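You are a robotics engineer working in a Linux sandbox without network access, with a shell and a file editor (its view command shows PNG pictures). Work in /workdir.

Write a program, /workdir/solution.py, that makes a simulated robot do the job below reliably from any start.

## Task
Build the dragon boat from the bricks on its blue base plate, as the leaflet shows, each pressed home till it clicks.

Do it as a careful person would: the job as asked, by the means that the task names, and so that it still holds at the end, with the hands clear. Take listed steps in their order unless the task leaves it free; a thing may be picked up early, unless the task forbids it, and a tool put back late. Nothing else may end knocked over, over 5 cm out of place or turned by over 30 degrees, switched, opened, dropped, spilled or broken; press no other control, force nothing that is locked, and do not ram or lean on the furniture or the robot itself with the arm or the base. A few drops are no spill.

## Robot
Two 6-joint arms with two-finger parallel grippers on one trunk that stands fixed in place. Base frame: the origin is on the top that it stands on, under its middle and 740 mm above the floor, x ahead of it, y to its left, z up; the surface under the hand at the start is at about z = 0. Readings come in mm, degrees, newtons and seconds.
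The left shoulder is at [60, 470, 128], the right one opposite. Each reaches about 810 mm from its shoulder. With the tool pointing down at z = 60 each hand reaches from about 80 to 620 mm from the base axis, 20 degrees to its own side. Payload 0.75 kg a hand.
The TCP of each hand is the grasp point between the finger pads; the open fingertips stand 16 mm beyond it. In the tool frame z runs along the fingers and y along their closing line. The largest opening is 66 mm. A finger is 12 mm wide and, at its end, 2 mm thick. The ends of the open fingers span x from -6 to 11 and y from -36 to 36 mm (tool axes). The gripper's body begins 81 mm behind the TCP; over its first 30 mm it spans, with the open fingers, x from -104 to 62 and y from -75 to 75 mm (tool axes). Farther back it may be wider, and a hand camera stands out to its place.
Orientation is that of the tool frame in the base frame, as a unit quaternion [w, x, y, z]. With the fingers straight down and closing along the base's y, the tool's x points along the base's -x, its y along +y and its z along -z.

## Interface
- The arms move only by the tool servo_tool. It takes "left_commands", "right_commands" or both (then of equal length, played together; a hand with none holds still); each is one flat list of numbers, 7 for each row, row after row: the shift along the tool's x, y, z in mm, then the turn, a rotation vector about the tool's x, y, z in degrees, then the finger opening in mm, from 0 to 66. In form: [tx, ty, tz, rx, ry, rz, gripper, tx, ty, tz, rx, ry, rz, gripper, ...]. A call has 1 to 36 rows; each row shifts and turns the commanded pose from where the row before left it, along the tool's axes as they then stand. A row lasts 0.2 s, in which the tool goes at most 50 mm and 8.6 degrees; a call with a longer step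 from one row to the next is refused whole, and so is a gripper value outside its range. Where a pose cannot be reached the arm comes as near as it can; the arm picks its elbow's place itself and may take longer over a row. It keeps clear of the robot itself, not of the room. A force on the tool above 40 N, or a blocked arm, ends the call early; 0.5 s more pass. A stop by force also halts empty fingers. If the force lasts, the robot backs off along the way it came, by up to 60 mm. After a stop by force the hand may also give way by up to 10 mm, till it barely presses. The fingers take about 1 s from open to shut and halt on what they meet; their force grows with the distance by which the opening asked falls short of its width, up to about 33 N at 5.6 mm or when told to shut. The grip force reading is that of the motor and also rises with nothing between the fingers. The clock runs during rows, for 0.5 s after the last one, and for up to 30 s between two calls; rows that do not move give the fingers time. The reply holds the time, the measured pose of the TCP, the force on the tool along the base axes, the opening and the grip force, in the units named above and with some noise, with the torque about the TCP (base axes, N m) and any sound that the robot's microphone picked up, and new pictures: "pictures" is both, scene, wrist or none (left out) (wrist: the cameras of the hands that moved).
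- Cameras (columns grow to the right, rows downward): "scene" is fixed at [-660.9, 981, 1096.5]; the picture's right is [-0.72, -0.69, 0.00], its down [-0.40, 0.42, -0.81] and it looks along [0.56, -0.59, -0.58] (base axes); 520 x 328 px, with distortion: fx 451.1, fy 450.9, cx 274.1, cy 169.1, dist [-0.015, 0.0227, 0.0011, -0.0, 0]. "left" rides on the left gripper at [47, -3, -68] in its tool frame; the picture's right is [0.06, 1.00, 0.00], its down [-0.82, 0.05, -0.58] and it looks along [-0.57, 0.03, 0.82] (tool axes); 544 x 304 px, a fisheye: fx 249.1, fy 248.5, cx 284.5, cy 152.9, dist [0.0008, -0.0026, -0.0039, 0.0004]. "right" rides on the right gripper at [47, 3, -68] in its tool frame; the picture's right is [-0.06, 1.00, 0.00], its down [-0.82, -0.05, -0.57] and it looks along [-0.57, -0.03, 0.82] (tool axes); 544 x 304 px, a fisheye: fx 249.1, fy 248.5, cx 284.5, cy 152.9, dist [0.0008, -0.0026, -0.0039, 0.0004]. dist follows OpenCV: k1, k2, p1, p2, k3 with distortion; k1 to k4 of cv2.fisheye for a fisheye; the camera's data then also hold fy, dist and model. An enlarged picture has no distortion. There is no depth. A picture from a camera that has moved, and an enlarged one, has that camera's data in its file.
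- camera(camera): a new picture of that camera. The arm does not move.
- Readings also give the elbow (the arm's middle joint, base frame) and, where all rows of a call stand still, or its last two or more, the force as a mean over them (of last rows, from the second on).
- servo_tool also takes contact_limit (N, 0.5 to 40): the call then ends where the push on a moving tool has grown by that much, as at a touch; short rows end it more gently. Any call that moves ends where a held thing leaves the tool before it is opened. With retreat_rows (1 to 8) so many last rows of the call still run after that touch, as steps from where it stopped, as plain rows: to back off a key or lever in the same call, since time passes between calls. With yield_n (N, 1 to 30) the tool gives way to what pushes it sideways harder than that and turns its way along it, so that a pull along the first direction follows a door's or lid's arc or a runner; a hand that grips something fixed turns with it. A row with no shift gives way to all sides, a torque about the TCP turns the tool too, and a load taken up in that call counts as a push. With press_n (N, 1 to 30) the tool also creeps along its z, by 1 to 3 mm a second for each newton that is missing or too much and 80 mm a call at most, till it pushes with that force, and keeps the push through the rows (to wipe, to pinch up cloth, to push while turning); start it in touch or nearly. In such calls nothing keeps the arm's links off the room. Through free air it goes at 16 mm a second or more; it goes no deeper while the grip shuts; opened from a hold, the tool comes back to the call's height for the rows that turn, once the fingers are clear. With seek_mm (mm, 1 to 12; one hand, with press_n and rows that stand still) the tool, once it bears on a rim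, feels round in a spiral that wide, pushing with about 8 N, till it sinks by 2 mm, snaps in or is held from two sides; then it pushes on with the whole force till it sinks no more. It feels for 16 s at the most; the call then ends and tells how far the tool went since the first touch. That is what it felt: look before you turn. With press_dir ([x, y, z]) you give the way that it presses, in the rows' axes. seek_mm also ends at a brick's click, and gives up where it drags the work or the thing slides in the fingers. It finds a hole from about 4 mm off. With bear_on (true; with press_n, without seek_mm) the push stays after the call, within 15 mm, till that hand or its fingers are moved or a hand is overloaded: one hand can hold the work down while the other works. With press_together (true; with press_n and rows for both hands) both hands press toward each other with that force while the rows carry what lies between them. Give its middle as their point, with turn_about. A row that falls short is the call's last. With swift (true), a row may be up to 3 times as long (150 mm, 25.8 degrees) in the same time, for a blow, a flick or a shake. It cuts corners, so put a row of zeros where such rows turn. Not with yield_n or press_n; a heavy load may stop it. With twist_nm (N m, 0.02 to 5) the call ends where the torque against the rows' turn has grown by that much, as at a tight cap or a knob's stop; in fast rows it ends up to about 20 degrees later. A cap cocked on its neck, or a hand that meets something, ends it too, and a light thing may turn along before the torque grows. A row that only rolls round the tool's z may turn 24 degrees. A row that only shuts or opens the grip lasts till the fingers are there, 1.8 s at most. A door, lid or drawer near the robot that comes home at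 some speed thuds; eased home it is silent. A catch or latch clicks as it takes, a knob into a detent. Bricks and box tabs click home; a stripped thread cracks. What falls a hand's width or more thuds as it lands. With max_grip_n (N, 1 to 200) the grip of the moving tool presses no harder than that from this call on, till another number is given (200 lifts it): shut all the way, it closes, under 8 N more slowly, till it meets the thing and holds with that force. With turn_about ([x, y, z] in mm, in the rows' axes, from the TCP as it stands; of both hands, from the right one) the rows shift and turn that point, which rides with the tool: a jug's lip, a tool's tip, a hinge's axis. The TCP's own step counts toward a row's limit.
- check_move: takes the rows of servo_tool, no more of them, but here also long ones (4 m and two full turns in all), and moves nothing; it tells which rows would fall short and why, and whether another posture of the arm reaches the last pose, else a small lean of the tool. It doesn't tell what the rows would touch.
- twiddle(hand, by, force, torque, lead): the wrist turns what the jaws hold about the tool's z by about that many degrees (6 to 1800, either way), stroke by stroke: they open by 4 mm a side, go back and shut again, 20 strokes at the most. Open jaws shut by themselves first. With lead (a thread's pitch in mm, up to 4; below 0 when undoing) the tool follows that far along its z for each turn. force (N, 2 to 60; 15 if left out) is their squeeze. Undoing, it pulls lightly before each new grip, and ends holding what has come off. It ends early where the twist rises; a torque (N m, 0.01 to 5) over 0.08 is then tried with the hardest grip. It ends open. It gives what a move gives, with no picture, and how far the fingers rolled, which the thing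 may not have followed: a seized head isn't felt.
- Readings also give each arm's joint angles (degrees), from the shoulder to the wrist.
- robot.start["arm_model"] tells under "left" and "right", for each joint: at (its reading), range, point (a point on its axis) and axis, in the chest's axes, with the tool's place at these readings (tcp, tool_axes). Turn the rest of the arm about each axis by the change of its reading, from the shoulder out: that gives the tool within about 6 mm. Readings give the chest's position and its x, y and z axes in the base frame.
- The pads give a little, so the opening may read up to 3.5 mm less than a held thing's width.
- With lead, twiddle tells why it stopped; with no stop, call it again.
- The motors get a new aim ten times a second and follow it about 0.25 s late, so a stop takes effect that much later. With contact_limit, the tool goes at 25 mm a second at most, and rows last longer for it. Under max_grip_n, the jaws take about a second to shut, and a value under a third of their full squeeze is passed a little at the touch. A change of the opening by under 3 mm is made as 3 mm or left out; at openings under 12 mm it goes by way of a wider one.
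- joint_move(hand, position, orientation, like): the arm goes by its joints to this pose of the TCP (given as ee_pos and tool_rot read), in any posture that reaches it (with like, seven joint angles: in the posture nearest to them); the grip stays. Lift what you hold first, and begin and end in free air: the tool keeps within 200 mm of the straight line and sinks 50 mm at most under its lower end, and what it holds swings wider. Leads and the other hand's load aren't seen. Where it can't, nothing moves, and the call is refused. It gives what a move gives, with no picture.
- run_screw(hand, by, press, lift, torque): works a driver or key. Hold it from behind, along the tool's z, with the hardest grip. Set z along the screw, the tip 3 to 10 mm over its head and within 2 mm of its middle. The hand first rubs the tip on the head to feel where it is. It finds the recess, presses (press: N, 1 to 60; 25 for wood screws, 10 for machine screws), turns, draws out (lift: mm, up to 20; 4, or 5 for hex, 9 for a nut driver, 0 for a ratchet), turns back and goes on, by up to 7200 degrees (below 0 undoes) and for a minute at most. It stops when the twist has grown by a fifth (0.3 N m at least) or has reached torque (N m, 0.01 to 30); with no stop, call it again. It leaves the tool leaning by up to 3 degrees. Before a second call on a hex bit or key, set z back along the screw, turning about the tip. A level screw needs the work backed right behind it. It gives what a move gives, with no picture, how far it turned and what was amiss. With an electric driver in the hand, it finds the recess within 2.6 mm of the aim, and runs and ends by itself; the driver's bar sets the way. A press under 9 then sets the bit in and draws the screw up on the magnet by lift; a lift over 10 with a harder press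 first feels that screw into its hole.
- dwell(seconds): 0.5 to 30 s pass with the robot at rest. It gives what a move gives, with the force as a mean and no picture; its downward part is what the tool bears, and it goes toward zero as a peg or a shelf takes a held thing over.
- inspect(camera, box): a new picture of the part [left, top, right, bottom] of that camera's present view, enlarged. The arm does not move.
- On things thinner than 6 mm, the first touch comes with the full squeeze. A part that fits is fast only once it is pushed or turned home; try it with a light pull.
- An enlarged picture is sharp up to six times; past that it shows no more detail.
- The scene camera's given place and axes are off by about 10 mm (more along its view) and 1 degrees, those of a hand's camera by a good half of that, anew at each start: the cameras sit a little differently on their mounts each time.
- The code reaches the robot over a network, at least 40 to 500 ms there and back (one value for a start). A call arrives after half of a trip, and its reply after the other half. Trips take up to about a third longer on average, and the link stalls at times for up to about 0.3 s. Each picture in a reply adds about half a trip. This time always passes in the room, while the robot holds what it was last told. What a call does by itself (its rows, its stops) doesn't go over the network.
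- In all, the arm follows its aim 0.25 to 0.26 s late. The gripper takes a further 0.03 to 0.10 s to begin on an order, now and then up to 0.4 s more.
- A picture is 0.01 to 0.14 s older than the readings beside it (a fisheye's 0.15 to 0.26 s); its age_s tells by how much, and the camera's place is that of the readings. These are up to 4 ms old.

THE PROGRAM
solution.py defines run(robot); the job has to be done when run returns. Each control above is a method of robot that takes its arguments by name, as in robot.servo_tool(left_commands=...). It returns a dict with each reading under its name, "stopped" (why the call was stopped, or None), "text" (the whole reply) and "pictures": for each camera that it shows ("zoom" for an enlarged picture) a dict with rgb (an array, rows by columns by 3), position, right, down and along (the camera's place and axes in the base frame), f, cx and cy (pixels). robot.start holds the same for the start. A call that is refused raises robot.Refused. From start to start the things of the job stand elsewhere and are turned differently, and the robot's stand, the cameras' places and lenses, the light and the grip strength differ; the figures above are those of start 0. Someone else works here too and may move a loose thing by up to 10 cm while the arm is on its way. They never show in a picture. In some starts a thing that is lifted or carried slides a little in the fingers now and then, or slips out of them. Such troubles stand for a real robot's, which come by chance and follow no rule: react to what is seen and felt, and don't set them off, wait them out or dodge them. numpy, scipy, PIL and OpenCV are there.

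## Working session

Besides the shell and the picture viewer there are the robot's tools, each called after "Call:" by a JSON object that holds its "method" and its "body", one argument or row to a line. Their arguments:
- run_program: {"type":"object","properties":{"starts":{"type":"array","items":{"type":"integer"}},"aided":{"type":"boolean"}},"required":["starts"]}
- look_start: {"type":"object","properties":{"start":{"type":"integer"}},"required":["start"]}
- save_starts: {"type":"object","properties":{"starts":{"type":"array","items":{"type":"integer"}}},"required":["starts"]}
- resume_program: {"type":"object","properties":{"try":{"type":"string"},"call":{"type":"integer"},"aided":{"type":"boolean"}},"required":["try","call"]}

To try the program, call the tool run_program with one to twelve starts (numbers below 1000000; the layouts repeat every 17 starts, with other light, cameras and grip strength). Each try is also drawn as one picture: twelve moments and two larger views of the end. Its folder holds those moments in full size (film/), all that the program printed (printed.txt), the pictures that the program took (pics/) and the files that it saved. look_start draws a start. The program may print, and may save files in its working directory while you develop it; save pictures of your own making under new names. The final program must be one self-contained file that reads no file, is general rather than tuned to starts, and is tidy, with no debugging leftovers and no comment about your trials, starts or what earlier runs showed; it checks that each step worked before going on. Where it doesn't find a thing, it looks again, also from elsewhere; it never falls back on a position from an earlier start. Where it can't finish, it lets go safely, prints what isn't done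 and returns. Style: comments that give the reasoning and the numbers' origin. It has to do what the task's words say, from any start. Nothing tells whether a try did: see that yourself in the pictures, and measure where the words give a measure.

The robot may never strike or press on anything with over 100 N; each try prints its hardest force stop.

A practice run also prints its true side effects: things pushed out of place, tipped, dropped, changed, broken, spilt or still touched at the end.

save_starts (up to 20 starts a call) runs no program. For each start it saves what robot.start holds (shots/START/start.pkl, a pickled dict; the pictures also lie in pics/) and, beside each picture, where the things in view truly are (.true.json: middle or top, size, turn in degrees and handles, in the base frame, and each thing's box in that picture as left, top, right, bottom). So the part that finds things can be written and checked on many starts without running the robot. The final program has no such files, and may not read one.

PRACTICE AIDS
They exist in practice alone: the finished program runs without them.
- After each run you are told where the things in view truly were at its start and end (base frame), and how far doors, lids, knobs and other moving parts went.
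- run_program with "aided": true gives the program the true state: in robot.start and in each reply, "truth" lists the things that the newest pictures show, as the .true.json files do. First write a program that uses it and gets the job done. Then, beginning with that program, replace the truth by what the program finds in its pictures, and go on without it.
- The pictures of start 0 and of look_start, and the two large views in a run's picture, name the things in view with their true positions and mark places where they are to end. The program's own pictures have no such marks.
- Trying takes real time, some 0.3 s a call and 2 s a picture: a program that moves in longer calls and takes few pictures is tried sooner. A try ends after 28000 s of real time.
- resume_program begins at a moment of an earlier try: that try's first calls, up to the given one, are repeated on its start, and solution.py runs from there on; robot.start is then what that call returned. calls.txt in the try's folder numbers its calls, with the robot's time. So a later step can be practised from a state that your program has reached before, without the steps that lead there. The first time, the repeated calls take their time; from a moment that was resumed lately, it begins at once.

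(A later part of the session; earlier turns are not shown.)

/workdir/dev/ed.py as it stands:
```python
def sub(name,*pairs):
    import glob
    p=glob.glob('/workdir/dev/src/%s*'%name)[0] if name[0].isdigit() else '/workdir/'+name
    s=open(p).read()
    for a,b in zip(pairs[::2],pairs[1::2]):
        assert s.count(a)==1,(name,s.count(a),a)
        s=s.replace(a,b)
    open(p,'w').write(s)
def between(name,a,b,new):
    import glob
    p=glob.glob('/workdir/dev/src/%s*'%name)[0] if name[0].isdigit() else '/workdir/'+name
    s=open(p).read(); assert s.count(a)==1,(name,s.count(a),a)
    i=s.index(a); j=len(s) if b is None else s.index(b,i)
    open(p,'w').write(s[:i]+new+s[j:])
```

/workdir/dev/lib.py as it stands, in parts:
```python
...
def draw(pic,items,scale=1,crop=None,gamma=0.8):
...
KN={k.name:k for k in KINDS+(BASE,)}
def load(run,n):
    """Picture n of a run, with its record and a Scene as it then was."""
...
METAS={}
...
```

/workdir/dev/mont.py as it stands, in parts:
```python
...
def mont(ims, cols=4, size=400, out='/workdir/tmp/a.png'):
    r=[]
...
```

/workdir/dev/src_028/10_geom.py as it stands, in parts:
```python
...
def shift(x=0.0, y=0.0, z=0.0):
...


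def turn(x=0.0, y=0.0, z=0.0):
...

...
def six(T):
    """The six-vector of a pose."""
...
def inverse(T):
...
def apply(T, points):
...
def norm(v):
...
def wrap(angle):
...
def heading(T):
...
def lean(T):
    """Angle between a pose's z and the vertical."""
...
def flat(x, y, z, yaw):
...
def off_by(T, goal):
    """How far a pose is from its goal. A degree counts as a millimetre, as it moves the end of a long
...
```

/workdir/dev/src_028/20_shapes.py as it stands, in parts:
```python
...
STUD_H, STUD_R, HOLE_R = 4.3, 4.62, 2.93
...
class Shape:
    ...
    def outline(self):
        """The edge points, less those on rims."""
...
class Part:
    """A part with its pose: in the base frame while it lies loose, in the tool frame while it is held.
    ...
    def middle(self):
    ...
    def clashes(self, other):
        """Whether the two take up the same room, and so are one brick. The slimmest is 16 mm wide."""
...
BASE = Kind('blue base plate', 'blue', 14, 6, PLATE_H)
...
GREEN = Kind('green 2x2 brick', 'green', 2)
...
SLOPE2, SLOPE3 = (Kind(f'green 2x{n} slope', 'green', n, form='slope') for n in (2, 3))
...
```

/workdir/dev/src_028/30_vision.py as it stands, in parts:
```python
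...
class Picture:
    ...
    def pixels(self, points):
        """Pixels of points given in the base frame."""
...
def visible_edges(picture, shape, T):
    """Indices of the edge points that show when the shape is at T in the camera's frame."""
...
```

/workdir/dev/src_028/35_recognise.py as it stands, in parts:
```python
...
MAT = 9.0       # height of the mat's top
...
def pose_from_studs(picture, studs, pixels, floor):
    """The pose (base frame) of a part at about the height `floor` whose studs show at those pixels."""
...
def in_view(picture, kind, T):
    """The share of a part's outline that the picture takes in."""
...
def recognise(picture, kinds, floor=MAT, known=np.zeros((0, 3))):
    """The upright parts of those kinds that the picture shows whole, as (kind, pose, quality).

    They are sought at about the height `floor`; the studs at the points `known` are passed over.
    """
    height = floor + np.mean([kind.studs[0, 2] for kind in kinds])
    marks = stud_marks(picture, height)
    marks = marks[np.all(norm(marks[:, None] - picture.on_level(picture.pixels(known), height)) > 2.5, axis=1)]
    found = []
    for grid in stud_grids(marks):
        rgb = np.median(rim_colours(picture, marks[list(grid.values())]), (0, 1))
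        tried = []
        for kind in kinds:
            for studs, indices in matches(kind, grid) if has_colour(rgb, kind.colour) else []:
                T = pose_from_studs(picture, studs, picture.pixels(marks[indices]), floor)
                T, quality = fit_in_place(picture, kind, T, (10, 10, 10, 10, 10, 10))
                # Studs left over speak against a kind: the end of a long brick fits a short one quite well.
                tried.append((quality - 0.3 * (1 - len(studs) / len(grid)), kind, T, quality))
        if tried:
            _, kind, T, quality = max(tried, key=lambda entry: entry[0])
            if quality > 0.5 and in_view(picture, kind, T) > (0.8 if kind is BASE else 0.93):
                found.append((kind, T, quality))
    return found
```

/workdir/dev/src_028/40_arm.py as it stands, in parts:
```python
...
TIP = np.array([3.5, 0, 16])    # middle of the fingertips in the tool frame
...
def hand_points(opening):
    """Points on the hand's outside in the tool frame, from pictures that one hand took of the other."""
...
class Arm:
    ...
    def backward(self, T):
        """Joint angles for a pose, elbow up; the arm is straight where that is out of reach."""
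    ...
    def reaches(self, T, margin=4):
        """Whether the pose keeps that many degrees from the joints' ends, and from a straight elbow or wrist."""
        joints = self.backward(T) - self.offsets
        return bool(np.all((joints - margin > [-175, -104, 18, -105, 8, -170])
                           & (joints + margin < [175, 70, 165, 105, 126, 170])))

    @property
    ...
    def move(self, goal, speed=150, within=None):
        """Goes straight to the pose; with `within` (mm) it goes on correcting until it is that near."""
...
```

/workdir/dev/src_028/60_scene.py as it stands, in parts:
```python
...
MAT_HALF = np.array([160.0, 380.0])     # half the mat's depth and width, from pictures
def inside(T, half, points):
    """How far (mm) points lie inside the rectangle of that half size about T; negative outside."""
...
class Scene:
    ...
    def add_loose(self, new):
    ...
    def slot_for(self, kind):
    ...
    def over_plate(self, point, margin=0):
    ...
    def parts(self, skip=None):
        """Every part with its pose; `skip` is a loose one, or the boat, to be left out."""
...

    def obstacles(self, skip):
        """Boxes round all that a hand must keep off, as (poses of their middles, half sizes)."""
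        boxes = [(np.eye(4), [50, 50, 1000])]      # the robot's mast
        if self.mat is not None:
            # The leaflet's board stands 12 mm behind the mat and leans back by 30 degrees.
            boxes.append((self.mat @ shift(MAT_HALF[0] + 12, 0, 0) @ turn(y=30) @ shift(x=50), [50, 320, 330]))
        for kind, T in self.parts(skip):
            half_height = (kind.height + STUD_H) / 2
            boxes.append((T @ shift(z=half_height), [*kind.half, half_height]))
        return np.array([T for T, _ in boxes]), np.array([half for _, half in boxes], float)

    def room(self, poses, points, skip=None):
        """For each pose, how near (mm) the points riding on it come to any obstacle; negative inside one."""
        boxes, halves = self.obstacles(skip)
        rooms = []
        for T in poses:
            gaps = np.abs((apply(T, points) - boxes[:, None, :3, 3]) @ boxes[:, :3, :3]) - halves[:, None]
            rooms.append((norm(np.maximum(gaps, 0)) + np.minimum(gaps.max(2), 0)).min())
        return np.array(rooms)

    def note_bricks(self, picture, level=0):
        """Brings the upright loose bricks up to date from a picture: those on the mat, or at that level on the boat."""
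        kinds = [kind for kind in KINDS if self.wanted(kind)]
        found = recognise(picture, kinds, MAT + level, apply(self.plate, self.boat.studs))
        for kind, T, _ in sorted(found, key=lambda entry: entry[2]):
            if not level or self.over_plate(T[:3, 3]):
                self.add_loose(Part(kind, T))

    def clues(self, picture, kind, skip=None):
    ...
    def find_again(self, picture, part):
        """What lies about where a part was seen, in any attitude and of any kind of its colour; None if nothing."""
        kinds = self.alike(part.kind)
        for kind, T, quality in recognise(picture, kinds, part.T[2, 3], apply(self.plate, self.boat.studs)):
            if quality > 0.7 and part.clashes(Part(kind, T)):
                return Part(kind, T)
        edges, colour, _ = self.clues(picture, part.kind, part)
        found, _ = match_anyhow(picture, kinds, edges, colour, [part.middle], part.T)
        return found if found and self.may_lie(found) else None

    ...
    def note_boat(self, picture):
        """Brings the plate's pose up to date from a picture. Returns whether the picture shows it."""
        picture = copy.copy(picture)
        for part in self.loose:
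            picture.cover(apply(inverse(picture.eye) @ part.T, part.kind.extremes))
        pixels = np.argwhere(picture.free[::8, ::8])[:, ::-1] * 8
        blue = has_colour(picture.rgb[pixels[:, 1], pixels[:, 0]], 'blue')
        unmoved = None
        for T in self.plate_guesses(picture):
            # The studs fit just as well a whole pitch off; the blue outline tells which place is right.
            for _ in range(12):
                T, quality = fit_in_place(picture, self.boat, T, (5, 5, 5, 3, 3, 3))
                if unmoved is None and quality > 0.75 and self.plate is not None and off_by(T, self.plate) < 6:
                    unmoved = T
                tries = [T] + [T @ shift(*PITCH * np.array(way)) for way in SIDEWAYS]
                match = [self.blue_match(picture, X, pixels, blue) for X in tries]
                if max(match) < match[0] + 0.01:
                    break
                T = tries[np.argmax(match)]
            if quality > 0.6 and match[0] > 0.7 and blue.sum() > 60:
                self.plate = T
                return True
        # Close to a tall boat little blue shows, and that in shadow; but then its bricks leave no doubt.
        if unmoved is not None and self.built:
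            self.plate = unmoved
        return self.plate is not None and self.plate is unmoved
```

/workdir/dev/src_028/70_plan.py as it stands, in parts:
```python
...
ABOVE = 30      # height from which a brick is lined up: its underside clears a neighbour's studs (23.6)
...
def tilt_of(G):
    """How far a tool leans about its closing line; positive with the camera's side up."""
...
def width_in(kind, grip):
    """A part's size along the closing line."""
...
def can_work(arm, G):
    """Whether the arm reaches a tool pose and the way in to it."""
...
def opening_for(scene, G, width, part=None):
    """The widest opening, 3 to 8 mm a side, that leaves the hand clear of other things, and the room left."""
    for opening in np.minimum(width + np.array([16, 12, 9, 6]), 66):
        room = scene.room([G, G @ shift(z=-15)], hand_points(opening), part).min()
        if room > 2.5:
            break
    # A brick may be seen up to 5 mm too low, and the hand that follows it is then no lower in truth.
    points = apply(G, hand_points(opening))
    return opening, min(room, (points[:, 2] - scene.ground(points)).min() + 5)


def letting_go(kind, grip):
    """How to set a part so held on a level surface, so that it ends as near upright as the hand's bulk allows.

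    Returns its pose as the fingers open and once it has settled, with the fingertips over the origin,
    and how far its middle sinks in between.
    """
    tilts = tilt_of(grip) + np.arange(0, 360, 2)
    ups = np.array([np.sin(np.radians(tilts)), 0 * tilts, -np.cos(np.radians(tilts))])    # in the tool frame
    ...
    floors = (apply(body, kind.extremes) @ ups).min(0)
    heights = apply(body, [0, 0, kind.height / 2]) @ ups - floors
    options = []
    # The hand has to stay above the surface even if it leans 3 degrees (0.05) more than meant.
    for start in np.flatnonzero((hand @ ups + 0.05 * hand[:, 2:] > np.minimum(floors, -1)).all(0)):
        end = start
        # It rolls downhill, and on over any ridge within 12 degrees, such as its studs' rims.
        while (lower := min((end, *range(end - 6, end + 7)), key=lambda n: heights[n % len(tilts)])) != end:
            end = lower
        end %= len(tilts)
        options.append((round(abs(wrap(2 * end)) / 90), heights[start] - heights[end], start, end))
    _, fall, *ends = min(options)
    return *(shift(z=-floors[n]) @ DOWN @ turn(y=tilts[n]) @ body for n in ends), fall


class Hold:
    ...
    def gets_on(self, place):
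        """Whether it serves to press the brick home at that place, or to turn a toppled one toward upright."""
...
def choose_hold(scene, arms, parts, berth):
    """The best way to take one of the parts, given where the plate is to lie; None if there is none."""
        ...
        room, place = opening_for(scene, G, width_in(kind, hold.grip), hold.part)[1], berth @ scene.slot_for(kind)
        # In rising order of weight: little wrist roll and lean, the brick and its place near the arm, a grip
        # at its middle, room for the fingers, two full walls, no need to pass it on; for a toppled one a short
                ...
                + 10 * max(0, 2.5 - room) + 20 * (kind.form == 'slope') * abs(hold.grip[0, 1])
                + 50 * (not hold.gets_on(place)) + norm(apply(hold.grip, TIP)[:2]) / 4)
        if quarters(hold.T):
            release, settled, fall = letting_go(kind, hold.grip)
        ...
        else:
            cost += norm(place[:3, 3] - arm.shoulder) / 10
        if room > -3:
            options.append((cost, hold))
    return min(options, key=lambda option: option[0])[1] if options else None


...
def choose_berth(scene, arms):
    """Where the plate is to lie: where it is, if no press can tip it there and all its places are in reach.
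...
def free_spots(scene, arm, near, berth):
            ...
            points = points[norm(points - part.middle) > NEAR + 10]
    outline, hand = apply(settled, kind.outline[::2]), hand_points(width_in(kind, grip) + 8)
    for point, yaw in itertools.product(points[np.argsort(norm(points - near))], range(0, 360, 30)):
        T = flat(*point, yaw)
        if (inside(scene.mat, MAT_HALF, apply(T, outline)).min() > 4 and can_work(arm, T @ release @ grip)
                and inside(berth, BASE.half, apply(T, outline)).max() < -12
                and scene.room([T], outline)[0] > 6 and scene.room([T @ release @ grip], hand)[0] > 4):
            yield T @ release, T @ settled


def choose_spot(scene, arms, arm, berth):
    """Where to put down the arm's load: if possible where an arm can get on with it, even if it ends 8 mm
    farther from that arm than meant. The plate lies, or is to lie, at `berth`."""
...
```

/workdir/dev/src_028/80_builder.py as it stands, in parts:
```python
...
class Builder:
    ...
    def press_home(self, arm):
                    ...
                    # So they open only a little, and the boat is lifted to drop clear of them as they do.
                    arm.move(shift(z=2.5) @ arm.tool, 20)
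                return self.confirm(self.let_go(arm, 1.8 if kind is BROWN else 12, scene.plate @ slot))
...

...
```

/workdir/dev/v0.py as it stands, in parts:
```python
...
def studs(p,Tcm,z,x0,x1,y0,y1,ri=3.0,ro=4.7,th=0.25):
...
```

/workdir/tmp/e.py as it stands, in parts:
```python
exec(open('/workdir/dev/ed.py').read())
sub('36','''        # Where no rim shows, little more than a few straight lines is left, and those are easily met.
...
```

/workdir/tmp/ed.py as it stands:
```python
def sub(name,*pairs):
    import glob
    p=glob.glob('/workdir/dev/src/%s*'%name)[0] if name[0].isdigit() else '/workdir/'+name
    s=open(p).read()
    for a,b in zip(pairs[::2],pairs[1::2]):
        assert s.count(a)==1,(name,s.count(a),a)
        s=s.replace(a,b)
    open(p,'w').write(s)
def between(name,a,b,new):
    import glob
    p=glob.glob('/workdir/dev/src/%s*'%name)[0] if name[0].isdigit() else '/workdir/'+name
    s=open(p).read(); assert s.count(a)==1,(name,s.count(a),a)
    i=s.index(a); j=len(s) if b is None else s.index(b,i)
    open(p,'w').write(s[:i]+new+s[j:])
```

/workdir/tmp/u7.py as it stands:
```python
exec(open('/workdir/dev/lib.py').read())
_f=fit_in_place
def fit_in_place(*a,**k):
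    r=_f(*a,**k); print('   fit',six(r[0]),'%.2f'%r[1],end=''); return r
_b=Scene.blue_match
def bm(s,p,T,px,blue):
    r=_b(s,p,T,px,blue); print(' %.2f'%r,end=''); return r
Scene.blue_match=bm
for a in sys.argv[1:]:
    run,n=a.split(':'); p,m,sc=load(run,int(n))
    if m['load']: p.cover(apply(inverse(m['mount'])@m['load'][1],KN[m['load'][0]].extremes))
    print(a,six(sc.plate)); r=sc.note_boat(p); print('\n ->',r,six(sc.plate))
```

```bash
cd /workdir; cat > tmp/ed1.py <<'E'
exec(open('/workdir/dev/ed.py').read())
# 1
sub('60',"""                if unmoved is None and quality > 0.75 and self.plate is not None and off_by(T, self.plate) < 6:
                    unmoved = T
""","""                if unmoved is None and quality > 0.75 and self.plate is not None and off_by(T, self.plate) < 6:
                    unmoved = T
""",
"""                if max(match) < match[0] + 0.01:
                    break
""","""                # With the plate's ends out of view all match alike, so it takes more to leave where it last lay.
                if max(match) < match[0] + (0.05 if T is unmoved else 0.01):
                    break
""")
# 2
sub('40',"""        \"\"\"Whether the pose keeps that many degrees from the joints' ends, and from a straight elbow or wrist.\"\"\"
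        joints = self.backward(T) - self.offsets
        return bool(np.all((joints - margin > [-175, -104, 18, -105, 8, -170])
                           & (joints + margin < [175, 70, 165, 105, 126, 170])))
""","""        \"\"\"Whether the pose keeps that many degrees from the joints' ends, from an elbow so sharp that the arm
        would meet itself, and from a straight elbow or wrist, where the force readings run wild.\"\"\"
        joints = self.backward(T) - self.offsets
        return bool(np.all((joints - margin > [-175, -104, 34, -105, 8, -170])
                           & (joints + margin < [175, 70, 153, 105, 126, 170])))
""")
# 3
sub('70',"""        else:
            cost += norm(place[:3, 3] - arm.shoulder) / 10
""","""        elif gets_on:
            cost += norm(place[:3, 3] - arm.shoulder) / 10
""","""                + 50 * (not hold.gets_on(place)) + norm(apply(hold.grip, TIP)[:2]) / 4)
""","""                + 110 * (not gets_on) + norm(apply(hold.grip, TIP)[:2]) / 4)
""","""        # In rising order of weight: little""","""        gets_on = hold.gets_on(place)
        # In rising order of weight: little""")
E
python tmp/ed1.py; python tmp/u7.py 028_start31:229 028_start35:270; cat > tmp/v2.py <<'E'
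exec(open('/workdir/dev/lib.py').read())
class R: start=pickle.load(open('/workdir/shots/7/start.pkl','rb')); Refused=Exception
seen=pickle.load(open('tmp/layouts.pkl','rb'))
for lay in sorted(seen):
    run,n=seen[lay]; p,m,sc=load(run,n); b=Builder(R); b.scene=sc; t=time.time()
    berth=choose_berth(sc,b.arms); out=[]
    for part in sc.loose:
        h=choose_hold(sc,b.arms,[part],berth)
        if h is None: out.append('NOHOLD %s %s'%(part.kind.name,part.middle.round())); continue
        G=h.T@h.grip; j=h.arm.backward(G); room=opening_for(sc,G,width_in(part.kind,h.grip),part)[1]
        if abs(tilt_of(G))>5 or room<1 or j[2]>145 or j[2]<45: out.append('%s %s %s tilt %.0f J3 %.0f room %.1f on %d'%(part.kind.name[:9],part.middle[:2].round(),h.arm.side[0],tilt_of(G),j[2],room,h.gets_on(berth@sc.slot_for(part.kind))))
    print(lay,run,len(sc.loose),'move' if berth is not sc.plate else '',six(berth)[[0,1,5]].round(),'%.0fs'%(time.time()-t)); [print('     ',o) for o in out]
E
python tmp/v2.py
```

```text
028_start31:229 [216.6   -0.19   9.08   0.12   0.12 -90.03]
   fit [216.41  -0.18   8.88   0.13   0.17 -90.02] 0.97 0.88 0.89 0.88 0.23 0.26
 -> True [216.41  -0.18   8.88   0.13   0.17 -90.02]
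028_start35:270 [203.83   1.54   9.73   0.05  -0.01 -89.85]
   fit [203.91   1.55   9.87   0.11  -0.03 -89.88] 0.98 0.91 0.92 0.91 0.24 0.25
 -> True [203.91   1.55   9.87   0.11  -0.03 -89.88]
0 020_start0 20  [228.  -3. -90.] 4s
      orange 1x [ 199. -259.] r tilt 6 J3 135 room 11.2 on 0
      beige rou [431. -14.] l tilt -15 J3 52 room 11.3 on 0
1 028_start35 20 move [205.   0. -90.] 5s
      brown 2x6 [453. -31.] r tilt -15 J3 57 room 7.8 on 0
      red 2x4 b [191. 346.] l tilt 15 J3 146 room 10.9 on 0
      white 2x2 [148. 205.] l tilt -9 J3 135 room 11.8 on 1
2 028_start19 20  [222.  -0. -89.] 3s
      orange 1x [ 188. -301.] r tilt -0 J3 145 room 11.0 on 0
      white 2x2 [461.  16.] l tilt -16 J3 54 room 11.9 on 0
3 028_start20 20  [204.  -3. -89.] 3s
      brown 2x6 [ 175. -298.] r tilt 0 J3 146 room 8.3 on 1
      red 2x3 b [419.  19.] r tilt -15 J3 55 room 9.6 on 0
      orange 1x [166. 337.] l tilt 14 J3 144 room 10.6 on 0
4 024_start21 20 move [195.   0. -90.] 3s
      brown 2x6 [ 183. -351.] r tilt 15 J3 144 room 7.0 on 0
      green 2x3 [452.  56.] l tilt -14 J3 62 room 5.2 on 0
5 028_start22 20  [213.  12. -90.] 3s
      beige rou [419.   7.] l tilt -16 J3 64 room 11.2 on 0
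      orange 1x [212. 337.] l tilt 1 J3 146 room 11.5 on 1
6 020_start6 20 move [195.  20. -90.] 4s
      orange 1x [ 176. -298.] r tilt 0 J3 145 room 9.7 on 0
      yellow 2x [431. -19.] l tilt -15 J3 51 room 10.6 on 0
      green 2x2 [208. 324.] l tilt 0 J3 145 room 10.5 on 1
7 028_start75 19  [224.  -1. -90.] 3s
      beige rou [443.  -6.] r tilt -15 J3 50 room 14.0 on 0
      orange 1x [175. 325.] l tilt 15 J3 140 room 11.0 on 0
      red 2x4 b [157. 184.] l tilt 15 J3 131 room 12.7 on 1
8 028_start42 20 move [190.  10. -90.] 4s
      white 2x2 [177. 356.] l tilt 15 J3 145 room 9.3 on 0
      orange 1x [175. 307.] l tilt 0 J3 147 room 2.9 on 1
9 024_start43 20 move [195.   0. -90.] 4s
      brown 2x6 [ 149. -208.] r tilt 8 J3 135 room 14.5 on 1
      green 2x2 [165. 300.] l tilt 0 J3 147 room 10.2 on 1
10 020_start10 20  [220.  -2. -90.] 3s
      brown 2x6 [ 152. -241.] r tilt 7 J3 142 room 9.5 on 1
      yellow 2x [430.  -3.] r tilt -15 J3 57 room 7.4 on 0
      green 2x2 [188. 360.] l tilt 16 J3 143 room 7.5 on 0
11 024_start45 20 move [205.   0. -90.] 5s
      beige rou [458. -37.] r tilt -15 J3 60 room 3.1 on 0
12 028_start46 20  [207.   4. -92.] 4s
      yellow 2x [423.  24.] r tilt -15 J3 43 room 3.0 on 0
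      green 2x2 [435. 264.] l tilt -15 J3 111 room 10.1 on 0
13 024_start30 20  [220.  -2. -90.] 3s
      orange 1x [190. 366.] l tilt 17 J3 142 room 6.0 on 0
      red 2x4 b [149. 180.] l tilt -7 J3 129 room 13.0 on 1
14 028_start31 20  [217.  -1. -90.] 3s
16 028_start33 20 move [195. -40. -90.] 5s
      brown 2x6 [ 162. -310.] r tilt 0 J3 149 room 9.0 on 1
      orange 1x [ 194. -377.] r tilt 17 J3 146 room 5.0 on 0
      NOHOLD green 2x3 slope [143. 141.  15.]
      green 2x2 [146. 210.] l tilt 20 J3 136 room 7.0 on 1
      NOHOLD green 2x2 slope [148. 122.   4.]
```

```bash
cd /workdir; grep -n 'slope' runs/028_start33/log.txt | cut -c1-230 | head -40; python - <<'E'
exec(open('/workdir/dev/lib.py').read())
run='028_start33'; load(run,5); M=METAS[run]
last=None
for n in sorted(M):
    s=[(k[6:9],Part(KN[k],T).middle.round().tolist(),round(heading(T)),round(lean(T))) for k,T in M[n]['loose'] if 'slope' in k]
    if s!=last: print(n,s)
    last=s
E
```

```text
216: 799 take left green 2x2 slope [151.5 123.   -1.6] studs [-0.2 -0.   1. ] yaw -60 tilt -5 rel -0
217: 804   again green 2x2 slope [149.4 122.8   7.8] [-0.2 -0.   1. ] -> ('green 2x2 slope', array([145.3, 135.7,  16. ]), array([-0.3,  0. ,  0.9]))
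218: 804   !! take the green 2x2 slope looks otherwise from close by
220: 810 take left green 2x2 slope [148.3 135.7   6.9] studs [-0.3  0.   0.9] yaw 117 tilt 0 rel 9
221: 813   again green 2x2 slope [145.3 135.7  16. ] [-0.3  0.   0.9] -> ('green 2x3 slope', array([141.7, 142.7,  14.3]), array([-0.3,  0. ,  1. ]))
222: 813   !! take the green 2x2 slope looks otherwise from close by
224: 818 search ['green 2x2 slope'] None
226: 839 take left green 2x2 slope [148.6 134.8   7. ] studs [-0.3 -0.   0.9] yaw 118 tilt 0 rel 9
227: 843   again green 2x2 slope [145.5 134.7  16.1] [-0.3 -0.   0.9] -> ('green 2x3 slope', array([141.7, 142.4,  13.8]), array([-0.3,  0. ,  1. ]))
228: 843   !! take the green 2x2 slope looks otherwise from close by
230: 849 search ['green 2x2 slope'] None
232: 870 take left green 2x2 slope [148.4 134.4   6.7] studs [-0.3 -0.   0.9] yaw 118 tilt -0 rel 8
233: 874   again green 2x2 slope [145.3 134.2  15.8] [-0.3 -0.   0.9] -> ('green 2x3 slope', array([140.9, 142.9,  15.5]), array([-0.3,  0. ,  1. ]))
234: 874   !! take the green 2x2 slope looks otherwise from close by
236: 879 search ['green 2x2 slope'] None
238: 904 take left green 2x2 slope [148.5 135.    7. ] studs [-0.3 -0.   1. ] yaw 118 tilt -0 rel 8
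239: 908   again green 2x2 slope [145.5 134.9  16.1] [-0.3 -0.   1. ] -> ('green 2x3 slope', array([141.7, 142.5,  14.1]), array([-0.3,  0. ,  1. ]))
240: 908   !! take the green 2x2 slope looks otherwise from close by
242: 913 search ['green 2x2 slope'] None
244: 933 take left green 2x2 slope [148.6 134.6   6.5] studs [-0.3 -0.   0.9] yaw 118 tilt -0 rel 9
246: 947 put_down left green 2x2 slope
248: 954 take left green 2x2 slope [196.5  99.2   9.5] studs [-0.  0.  1.] yaw -90 tilt -0 rel -0
250: 967 press left green 2x2 slope
342:1207 take right green 2x3 slope [ 314.3 -241.9    9.4] studs [-0. -0.  1.] yaw 89 tilt -1 rel -0
344:1219 press right green 2x3 slope
4 []
67 [('2x3', [311.0, -240.0, 20.0], 90, 1)]
71 [('2x3', [313.0, -240.0, 19.0], 90, 1)]
73 [('2x3', [312.0, -241.0, 18.0], 90, 1)]
86 [('2x3', [143.0, 141.0, 15.0], 117, 18)]
89 [('2x3', [143.0, 141.0, 15.0], 117, 18), ('2x2', [148.0, 122.0, 4.0], -59, 11)]
123 []
186 [('2x3', [313.0, -241.0, 19.0], 90, 1)]
191 [('2x3', [314.0, -241.0, 19.0], 89, 1)]
193 [('2x3', [314.0, -242.0, 19.0], 89, 1)]
206 [('2x3', [314.0, -242.0, 19.0], 89, 1), ('2x2', [146.0, 138.0, 24.0], 118, 18)]
208 [('2x3', [314.0, -242.0, 19.0], 89, 1), ('2x2', [149.0, 123.0, 8.0], -60, 13)]
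810 [('2x3', [314.0, -242.0, 19.0], 89, 1), ('2x2', [145.0, 136.0, 16.0], 117, 18)]
818 [('2x3', [142.0, 143.0, 14.0], 117, 18)]
824 [('2x2', [150.0, 123.0, 8.0], -61, 14)]
826 [('2x2', [146.0, 135.0, 16.0], 118, 19)]
843 [('2x2', [146.0, 135.0, 16.0], 118, 19), ('2x3', [314.0, -242.0, 19.0], 89, 1)]
849 [('2x3', [142.0, 142.0, 14.0], 117, 18)]
855 [('2x2', [151.0, 122.0, 11.0], -61, 16)]
857 [('2x2', [145.0, 134.0, 16.0], 118, 18)]
874 [('2x2', [145.0, 134.0, 16.0], 118, 18), ('2x3', [314.0, -242.0, 19.0], 89, 1)]
879 [('2x3', [141.0, 143.0, 16.0], 117, 16)]
887 [('2x2', [149.0, 123.0, 8.0], -60, 13)]
890 [('2x2', [146.0, 135.0, 16.0], 118, 18)]
908 [('2x2', [146.0, 135.0, 16.0], 118, 18), ('2x3', [314.0, -242.0, 19.0], 89, 1)]
913 [('2x3', [142.0, 143.0, 14.0], 117, 18)]
919 [('2x2', [149.0, 123.0, 9.0], -60, 13)]
921 [('2x2', [145.0, 134.0, 16.0], 118, 19)]
937 [('2x2', [145.0, 134.0, 16.0], 118, 19), ('2x3', [314.0, -242.0, 19.0], 89, 1)]
942 [('2x2', [145.0, 136.0, 16.0], 117, 18), ('2x3', [314.0, -242.0, 19.0], 89, 1)]
947 [('2x3', [314.0, -242.0, 19.0], 89, 1)]
954 [('2x3', [314.0, -242.0, 19.0], 89, 1), ('2x2', [197.0, 100.0, 19.0], -90, 0)]
959 [('2x3', [314.0, -242.0, 19.0], 89, 1), ('2x2', [197.0, 99.0, 19.0], -90, 0)]
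962 [('2x3', [314.0, -242.0, 19.0], 89, 1), ('2x2', [197.0, 99.0, 19.0], -90, 1)]
967 [('2x3', [314.0, -242.0, 19.0], 89, 1)]
987 [('2x3', [314.0, -242.0, 19.0], 89, 1), ('2x2', [197.0, 35.0, 83.0], -90, 0)]
991 [('2x3', [314.0, -242.0, 19.0], 89, 1)]
1213 [('2x3', [313.0, -241.0, 20.0], 89, 1)]
1216 [('2x3', [313.0, -242.0, 20.0], 89, 1)]
1219 []
1234 [('2x3', [197.0, -135.0, 123.0], -90, 0)]
1238 []
```

```bash
cd /workdir; cat > tmp/v3.py <<'E'
exec(open('/workdir/dev/lib.py').read())
run='028_start33'; ims=[]
_f=fit_in_place; T_=[]
def fit_in_place(p,k,T,*a,**o):
    r=_f(p,k,T,*a,**o)
    if 'slope' in getattr(k,'name','') and norm(r[0][:2,3]-[147,135])<40:
        n=len(visible_edges(p,k,inverse(p.eye)@r[0])); print('    ',k.name,Part(k,r[0]).middle.round(),'yaw %.0f lean %.0f q %.2f n %d view %.2f'%(heading(r[0]),lean(r[0]),r[1],n,in_view(p,k,r[0]))); T_.append((k,r[0]))
    return r
for n in (83,86,203,206,804,813,821,824,843,937):
    p,m,sc=load(run,n); print(n); T_.clear()
    r=recognise(p,[SLOPE2,SLOPE3,GREEN],MAT if n not in (804,813,843,937) else 7)
    print('  ->',[(k.name,round(q,2)) for k,T,q in r if norm(T[:2,3]-[147,135])<40])
    c=p.pixels(np.array([[146,135,16.]]))[0].astype(int); 
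    im=draw(p,[(k,inverse(p.eye)@T) for k,T,q in r],3); s=75*3 if n>800 and n not in(821,824) else 50*3
    im=cv2.copyMakeBorder(im,s,s,s,s,0); x,y=np.clip(c*3,0,1631)
    cv2.imwrite('tmp/z%d.png'%n,cv2.putText(cv2.resize(im[y:y+2*s,x:x+2*s],(360,360)),str(n),(5,20),0,.6,(0,0,255),2)); ims.append('tmp/z%d.png'%n)
import os; os.system('python dev/mont.py 4 360 '+' '.join(ims))
E
python tmp/v3.py
```

```text
83
     green 2x2 slope [146. 135.  17.] yaw 118 lean 18 q 0.84 n 140 view 1.00
     green 2x2 slope [154. 122.  21.] yaw -61 lean 16 q 0.53 n 159 view 1.00
     green 2x3 slope [143. 141.  15.] yaw 118 lean 18 q 0.68 n 157 view 1.00
     green 2x3 slope [157. 116.  20.] yaw -61 lean 15 q 0.47 n 176 view 1.00
  -> [('green 2x2 slope', 0.84)]
86
     green 2x2 slope [140. 135.  11.] yaw 123 lean 7 q 0.50 n 146 view 1.00
     green 2x2 slope [149. 121.  10.] yaw -61 lean 14 q 0.55 n 155 view 1.00
     green 2x3 slope [136. 142.   8.] yaw 122 lean 10 q 0.41 n 177 view 1.00
     green 2x3 slope [154. 114.  13.] yaw -61 lean 16 q 0.50 n 172 view 1.00
  -> [('green 2x2 slope', 0.55)]
203
     green 2x2 slope [146. 137.  22.] yaw 118 lean 16 q 0.65 n 154 view 1.00
     green 2x2 slope [153. 121.  19.] yaw -62 lean 17 q 0.53 n 159 view 1.00
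     green 2x3 slope [142. 143.  18.] yaw 118 lean 17 q 0.61 n 157 view 1.00
     green 2x3 slope [157. 116.  20.] yaw -60 lean 17 q 0.50 n 176 view 1.00
  -> [('green 2x2 slope', 0.65)]
206
     green 2x2 slope [140. 136.   8.] yaw 122 lean 8 q 0.44 n 154 view 1.00
     green 2x2 slope [150. 122.   9.] yaw -60 lean 13 q 0.53 n 155 view 1.00
     green 2x3 slope [137. 143.   5.] yaw 121 lean 12 q 0.49 n 177 view 1.00
     green 2x3 slope [153. 115.   9.] yaw -60 lean 11 q 0.50 n 172 view 1.00
  -> [('green 2x2 slope', 0.53)]
804
     green 2x2 slope [145. 136.  16.] yaw 117 lean 18 q 0.92 n 120 view 1.00
     green 2x2 slope [150. 122.  19.] yaw -65 lean 10 q 0.54 n 146 view 1.00
     green 2x3 slope [142. 143.  14.] yaw 117 lean 18 q 0.75 n 130 view 1.00
     green 2x3 slope [151. 115.  20.] yaw -67 lean 4 q 0.47 n 156 view 1.00
  -> [('green 2x2 slope', 0.92)]
813
     green 2x2 slope [145. 136.  16.] yaw 118 lean 17 q 0.92 n 120 view 1.00
     green 2x2 slope [148. 122.  20.] yaw -65 lean 6 q 0.55 n 146 view 1.00
     green 2x3 slope [139. 144.  18.] yaw 116 lean 12 q 0.65 n 130 view 1.00
     green 2x3 slope [150. 116.  21.] yaw -65 lean 4 q 0.46 n 156 view 1.00
  -> [('green 2x2 slope', 0.92)]
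821
     green 2x2 slope [141. 136.  12.] yaw 121 lean 8 q 0.49 n 160 view 1.00
     green 2x2 slope [150. 123.   8.] yaw -61 lean 13 q 0.54 n 155 view 1.00
     green 2x3 slope [137. 143.   4.] yaw 121 lean 12 q 0.51 n 177 view 1.00
     green 2x3 slope [155. 115.  16.] yaw -62 lean 18 q 0.53 n 172 view 1.00
  -> [('green 2x2 slope', 0.54)]
824
     green 2x2 slope [146. 135.  17.] yaw 118 lean 18 q 0.88 n 140 view 1.00
     green 2x2 slope [153. 121.  18.] yaw -62 lean 17 q 0.57 n 159 view 1.00
     green 2x3 slope [142. 142.  15.] yaw 117 lean 18 q 0.68 n 157 view 1.00
     green 2x3 slope [156. 114.  18.] yaw -62 lean 18 q 0.52 n 176 view 1.00
  -> [('green 2x2 slope', 0.88)]
843
     green 2x2 slope [143. 137.  18.] yaw 117 lean 12 q 0.61 n 136 view 1.00
     green 2x2 slope [150. 122.  19.] yaw -63 lean 12 q 0.63 n 146 view 1.00
     green 2x3 slope [142. 142.  14.] yaw 117 lean 18 q 0.77 n 130 view 1.00
     green 2x3 slope [153. 115.  20.] yaw -64 lean 11 q 0.58 n 156 view 1.00
  -> [('green 2x3 slope', 0.77)]
937
     green 2x2 slope [142. 137.  19.] yaw 117 lean 10 q 0.59 n 134 view 1.00
     green 2x2 slope [148. 123.  21.] yaw -65 lean 6 q 0.54 n 146 view 1.00
     green 2x3 slope [141. 143.  15.] yaw 117 lean 17 q 0.73 n 130 view 1.00
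     green 2x3 slope [150. 115.  21.] yaw -66 lean 4 q 0.48 n 156 view 1.00
  -> [('green 2x3 slope', 0.73)]
```

View /workdir/tmp/a.png

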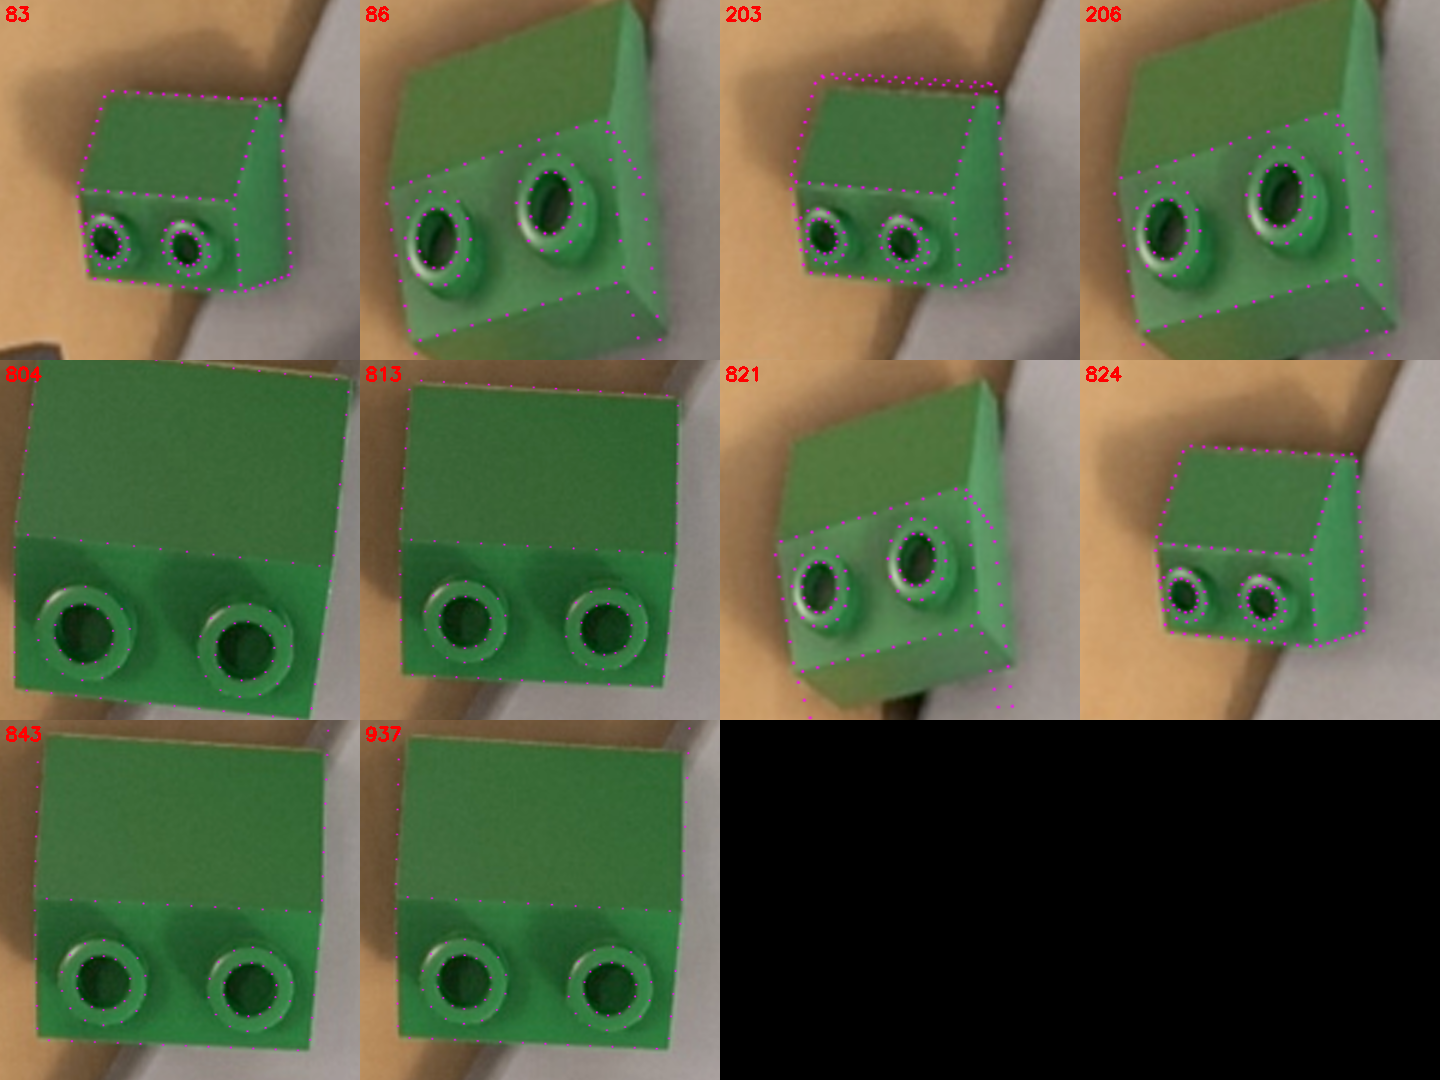

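```bash
cd /workdir; cat > tmp/ed2.py <<'E'
exec(open('/workdir/dev/ed.py').read())
sub('35',"""                T = pose_from_studs(picture, studs, picture.pixels(marks[indices]), floor)
                T, quality = fit_in_place(picture, kind, T, (10, 10, 10, 10, 10, 10))
                # Studs left over speak against a kind: the end of a long brick fits a short one quite well.
                tried.append((quality - 0.3 * (1 - len(studs) / len(grid)), kind, T, quality))
""","""                top = pose_from_studs(picture, studs, picture.pixels(marks[indices]), floor) @ shift(*studs.mean(0))
                # Two studs do not tell how a brick leans about their line, as it does over the mat's edge.
                for tilt in (0, 15, -15) if len(kind.studs) == 2 else (0,):
                    T, quality = fit_in_place(picture, kind, top @ turn(y=tilt) @ shift(*-studs.mean(0)), (10,) * 6)
                    # Studs left over speak against a kind: the end of a long brick fits a short one quite well.
                    tried.append((quality - 0.3 * (1 - len(studs) / len(grid)) - abs(tilt) / 500, kind, T, quality))
""")
sub('60',"""            if quality > 0.7 and part.clashes(Part(kind, T)):
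""","""            if quality > (0.7 if kind is part.kind else 0.8) and part.clashes(Part(kind, T)):
""")
E
python tmp/ed2.py; python tmp/v3.py | grep -v '^     green'
```

```text
83
  -> [('green 2x2 slope', 0.84)]
86
  -> [('green 2x2 slope', 0.55)]
203
  -> [('green 2x2 slope', 0.84)]
206
  -> [('green 2x2 slope', 0.74)]
804
  -> [('green 2x2 slope', 0.92)]
813
  -> [('green 2x2 slope', 0.92)]
821
  -> [('green 2x2 slope', 0.8)]
824
  -> [('green 2x2 slope', 0.88)]
843
  -> [('green 2x2 slope', 0.96)]
937
  -> [('green 2x2 slope', 0.94)]
```

```bash
cd /workdir; cat > tmp/ed3.py <<'E'
exec(open('/workdir/dev/ed.py').read())
sub('60',"""        for kind, T, _ in sorted(found, key=lambda entry: entry[2]):
            if not level or self.over_plate(T[:3, 3]):
                self.add_loose(Part(kind, T))
""","""        for kind, T, quality in sorted(found, key=lambda entry: entry[2]):
            part = Part(kind, T)
            # A poor sighting is better than none, but does not replace an earlier one.
            if (not level or self.over_plate(T[:3, 3])) and (quality > 0.65 or not any(map(part.clashes, self.loose))):
                self.add_loose(part)
""","""    def obstacles(self, skip):
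        \"\"\"Boxes round all that a hand must keep off, as (poses of their middles, half sizes).\"\"\"
""","""    def obstacles(self, skip, spare):
        \"\"\"Boxes round all that a hand must keep off, as (poses of their middles, half sizes).
        Those round the bricks of the boat are `spare` mm larger all round.\"\"\"
""","""        for kind, T in self.parts(skip):
            half_height = (kind.height + STUD_H) / 2
            boxes.append((T @ shift(z=half_height), [*kind.half, half_height]))
""","""        for kind, T in self.parts(skip):
            half = np.array([*kind.half, (kind.height + STUD_H) / 2])
            aboard = spare and kind is not BASE and self.over_plate(T[:3, 3])
            boxes.append((T @ shift(z=half[2]), half + spare * aboard))
""","""    def room(self, poses, points, skip=None):""","""    def room(self, poses, points, skip=None, spare=0):""",
"""self.obstacles(skip)
""","""self.obstacles(skip, spare)
""")
sub('70',"""    for opening in np.minimum(width + np.array([16, 12, 9, 6]), 66):
        room = scene.room([G, G @ shift(z=-15)], hand_points(opening), part).min()
""","""    # A loose brick may be brushed, but a touch on the boat can lever a joint open.
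    spare = 0 if part and scene.over_plate(part.middle) else 6
    for opening in np.minimum(width + np.array([16, 12, 9, 6]), 66):
        room = scene.room([G @ shift(z=-back) for back in (0, 15, 30)], hand_points(opening), part, spare).min()
""","""    heights = apply(body, [0, 0, kind.height / 2]) @ ups - floors
    options = []
    # The hand has to stay above the surface even if it leans 3 degrees (0.05) more than meant.
    for start in np.flatnonzero((hand @ ups + 0.05 * hand[:, 2:] > np.minimum(floors, -1)).all(0)):
        end = start
        # It rolls downhill, and on over any ridge within 12 degrees, such as its studs' rims.
        while (lower := min((end, *range(end - 6, end + 7)), key=lambda n: heights[n % len(tilts)])) != end:
            end = lower
        end %= len(tilts)
        options.append((round(abs(wrap(2 * end)) / 90), heights[start] - heights[end], start, end))
    _, fall, *ends = min(options)
""","""    heights = apply(body, [0, 0, 0.6 * kind.height]) @ ups - floors     # being hollow, it is top-heavy

    def resting(end):
        \"\"\"It rolls downhill, and on over any ridge within 12 degrees, such as its studs' rims.\"\"\"
        while (lower := min((end, *range(end - 6, end + 7)), key=lambda n: heights[n % len(tilts)])) != end:
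            end = lower
        return end % len(tilts)

    options = []
    # The hand has to stay above the surface even if it leans 3 degrees (0.05) more than meant.
    for start in np.flatnonzero((hand @ ups + 0.05 * hand[:, 2:] > np.minimum(floors, -1)).all(0)):
        end = resting(start)
        chancy = not resting(start - 3) == end == resting(start + 3)      # near a tipping point
        options.append((chancy, round(abs(wrap(2 * end)) / 90), heights[start] - heights[end], start, end))
    _, _, fall, *ends = min(options)
""","""    outline, hand = apply(settled, kind.outline[::2]), hand_points(width_in(kind, grip) + 8)
    for point, yaw in itertools.product(points[np.argsort(norm(points - near))], range(0, 360, 30)):
        T = flat(*point, yaw)
        if (inside(scene.mat, MAT_HALF, apply(T, outline)).min() > 4 and can_work(arm, T @ release @ grip)
                and inside(berth, BASE.half, apply(T, outline)).max() < -12
                and scene.room([T], outline)[0] > 6 and scene.room([T @ release @ grip], hand)[0] > 4):
            yield T @ release, T @ settled
""","""    outline, hand = apply(settled, kind.outline[::2]), hand_points(width_in(kind, grip) + 8)
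    # One that is let go leaning may tumble on, so it is kept farther from the boat.
    gap = 12 + 30 * (lean(release) > 10)
    for point, yaw in itertools.product(points[np.argsort(norm(points - near))], range(0, 360, 30)):
        T = flat(*point, yaw)
        G = T @ release @ grip
        if (inside(scene.mat, MAT_HALF, apply(T, outline)).min() > 4 and can_work(arm, G)
                and inside(berth, BASE.half, apply(T, outline)).max() < -gap and scene.room([T], outline)[0] > 6
                and scene.room([G, G @ shift(z=-ABOVE)], hand, spare=6).min() > 4):
            yield T @ release, T @ settled
""")
sub('80',"arm.move(shift(z=2.5) @ arm.tool, 20)","arm.move(shift(z=4) @ arm.tool, 20)")
E
python tmp/ed3.py; awk '$1>=755 && $1<=1080' runs/028_start19/log.txt | grep -v 'rub\|bear\|touch\|rel \[' | cut -c1-220 | head -90
```

```text
 758     held [ 1.4  0.2 -0.3  0.4 -0.1] q 0.88 g 30.1
 759 DROP beige round brick 0.85 [244.1  40.  125.1]
 761   !! step dropped on purpose
 774 find_boat [212.8 -51.2   9.    0.4  -0.1 -69.5]
 774 search ['beige round brick'] [242.6  41.4 152. ]
 817   again beige round brick [ 447.7 -387.4   27.3] [-0.   1.  -0.1] -> None
 819   again beige round brick [ 336.8 -389.9   16.6] [-0.   1.  -0.1] -> ('beige round brick', array([ 347.1, -399.2,   11.7]), array([0. , 0.9, 0.5]))
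 819   searched []
 819 carry_plate [212.2 -51.4   9.4   0.1  -0.3 -69.3] [210.   0.   9.   0.   0. -90.]
 846 find_boat [209.6   0.6   9.7   0.2  -0.  -89.8]
 846   plate [209.6   0.6   9.7   0.2  -0.  -89.8]
 846 take right beige round brick [ 346.8 -407.5    6.8] studs [0.  0.9 0.5] yaw -175 tilt 38 rel -21
 849   again beige round brick [ 347.1 -399.2   11.7] [0.  0.9 0.5] -> None
 849   !! take the beige round brick is not where it was seen
 854 find_boat [209.8   0.6   9.6   0.3  -0.1 -89.8]
 854 search ['beige round brick'] [ 347.1 -399.2   11.7]
 859   again beige round brick [ 353.  -394.    30.2] [-0.   1.   0.1] -> None
 863   again beige round brick [ 363.1 -394.6   36.1] [-0.   1.   0.1] -> None
 867   again beige round brick [ 303.5 -393.6   12.5] [-0.   1.   0.1] -> None
 869   again beige round brick [ 276.9 -396.1   34.5] [-0.   1.   0.1] -> None
 873   again beige round brick [ 416.7 -388.5   12.8] [-0.   1.  -0.1] -> None
 875   again beige round brick [ 392.  -389.4    9.6] [-0.   1.  -0.1] -> None
 877   again beige round brick [ 339.4 -387.    31. ] [-0.   1.  -0.1] -> ('beige round brick', array([ 357.4, -398.5,   11.7]), array([0. , 0.9, 0.5]))
 877   searched []
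 877 take right beige round brick [ 357.1 -406.9    7.1] studs [0.  0.9 0.5] yaw 114 tilt 38 rel -24
 879   again beige round brick [ 357.4 -398.5   11.7] [0.  0.9 0.5] -> None
 879   !! take the beige round brick is not where it was seen
 885 find_boat [210.    0.4   9.2   0.2  -0.2 -89.8]
 885 search ['beige round brick'] [ 357.4 -398.5   11.7]
 890   again beige round brick [ 354.4 -394.5   34.1] [-0.   1.   0.1] -> ('beige round brick', array([ 365.3, -387.3,   17.7]), array([-0. ,  0.9, -0.4]))
 890   searched []
 890 take left beige round brick [369.8 153.9  10.7] studs [-0.  0.  1.] yaw 92 tilt -1 rel -0
 904     held [-0.8  0.2 -0.3 -0.2 -0.1] q 0.71 g 30.1
 904 press left beige round brick
 916    send servo_tool t2093 ['heard: click']
 916    push 14 F [-1.0, 1.3, 15.8] [-0.2  0.1  0.1 -0.1] fast 14 t2093
 920   BUILT 14 [-0.  -0.1  0.   0.1 -0.   0. ] fast 14 t2099 0.95
 920 take right beige round brick [ 365.5 -396.2   21.4] studs [-0.   0.9 -0.4] yaw -4 tilt 38 rel -75
 924   again beige round brick [ 365.3 -387.3   17.7] [-0.   0.9 -0.4] -> None
 924   !! take the beige round brick is not where it was seen
 928 find_boat [210.4   0.1   9.    0.3  -0.2 -89.9]
 928 search ['beige round brick'] [ 365.3 -387.3   17.7]
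 935   again beige round brick [ 359.6 -388.3   29.5] [-0.   1.  -0.1] -> None
 937   again beige round brick [ 360.6 -389.    20.2] [-0.   1.  -0.1] -> None
 943   again beige round brick [ 347.  -392.3   37.3] [-0.1  1.   0.2] -> ('beige round brick', array([ 329.4, -388.4,   16.2]), array([-0. ,  0.9, -0.4]))
 943   searched []
 943 take right beige round brick [ 329.5 -397.3   20.1] studs [-0.   0.9 -0.4] yaw 46 tilt 38 rel -76
 946   again beige round brick [ 329.4 -388.4   16.2] [-0.   0.9 -0.4] -> None
 946   !! take the beige round brick is not where it was seen
 951 find_boat [210.3  -0.2   9.6   0.3  -0.2 -90. ]
 951 search ['beige round brick'] [ 329.4 -388.4   16.2]
 957   again beige round brick [ 353.4 -393.4   32.6] [-0.   1.   0.1] -> None
 963   again beige round brick [ 326.7 -393.5   26.7] [-0.   1.   0.1] -> ('beige round brick', array([ 333.6, -385.9,   21.3]), array([-0. ,  0.9, -0.4]))
 963   searched []
 963 take right beige round brick [ 333.7 -394.7   25.2] studs [-0.   0.9 -0.4] yaw -26 tilt 38 rel -76
 966   again beige round brick [ 333.6 -385.9   21.3] [-0.   0.9 -0.4] -> None
 966   !! take the beige round brick is not where it was seen
 970 find_boat [210.4   0.4   9.1   0.3  -0.1 -89.9]
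 970 search ['beige round brick'] [ 333.6 -385.9   21.3]
 978   again beige round brick [ 327.8 -391.9   27.8] [-0.1  1.   0.2] -> None
 982   again beige round brick [ 412.  -385.    31.9] [-0.   1.  -0.2] -> None
 984   again beige round brick [ 423.7 -388.9   10.9] [-0.   1.  -0.2] -> None
 988   again beige round brick [ 350.3 -401.7   35.7] [-0.   1.   0.3] -> None
 992   again beige round brick [ 420.4 -387.7   28.2] [-0.   1.  -0.1] -> None
1000   again beige round brick [ 148.1 -205.4   39.6] [ 1.   0.  -0.1] -> None
1020   again beige round brick [371.  399.6   9.5] [ 0.  -1.  -0.1] -> None
1028   again beige round brick [ 447.5 -391.3   27.3] [0.  1.  0.2] -> None
1034   again beige round brick [ 276.  -395.1   25.8] [-0.   1.   0.1] -> None
1039   again beige round brick [ 383.1 -387.6   20.1] [-0.   1.  -0.1] -> None
1041   again beige round brick [ 417.6 -388.1   12.6] [-0.   1.  -0.1] -> None
1046   again beige round brick [ 285.2 -404.2   33.9] [-0.   0.9  0.3] -> None
1059   again beige round brick [ 148.9 -226.1   26.1] [ 1.   0.  -0.1] -> None
1078   searched ['beige round brick']
1078   !! step no beige round brick is to be found
1078 cpu 169 t2624
```

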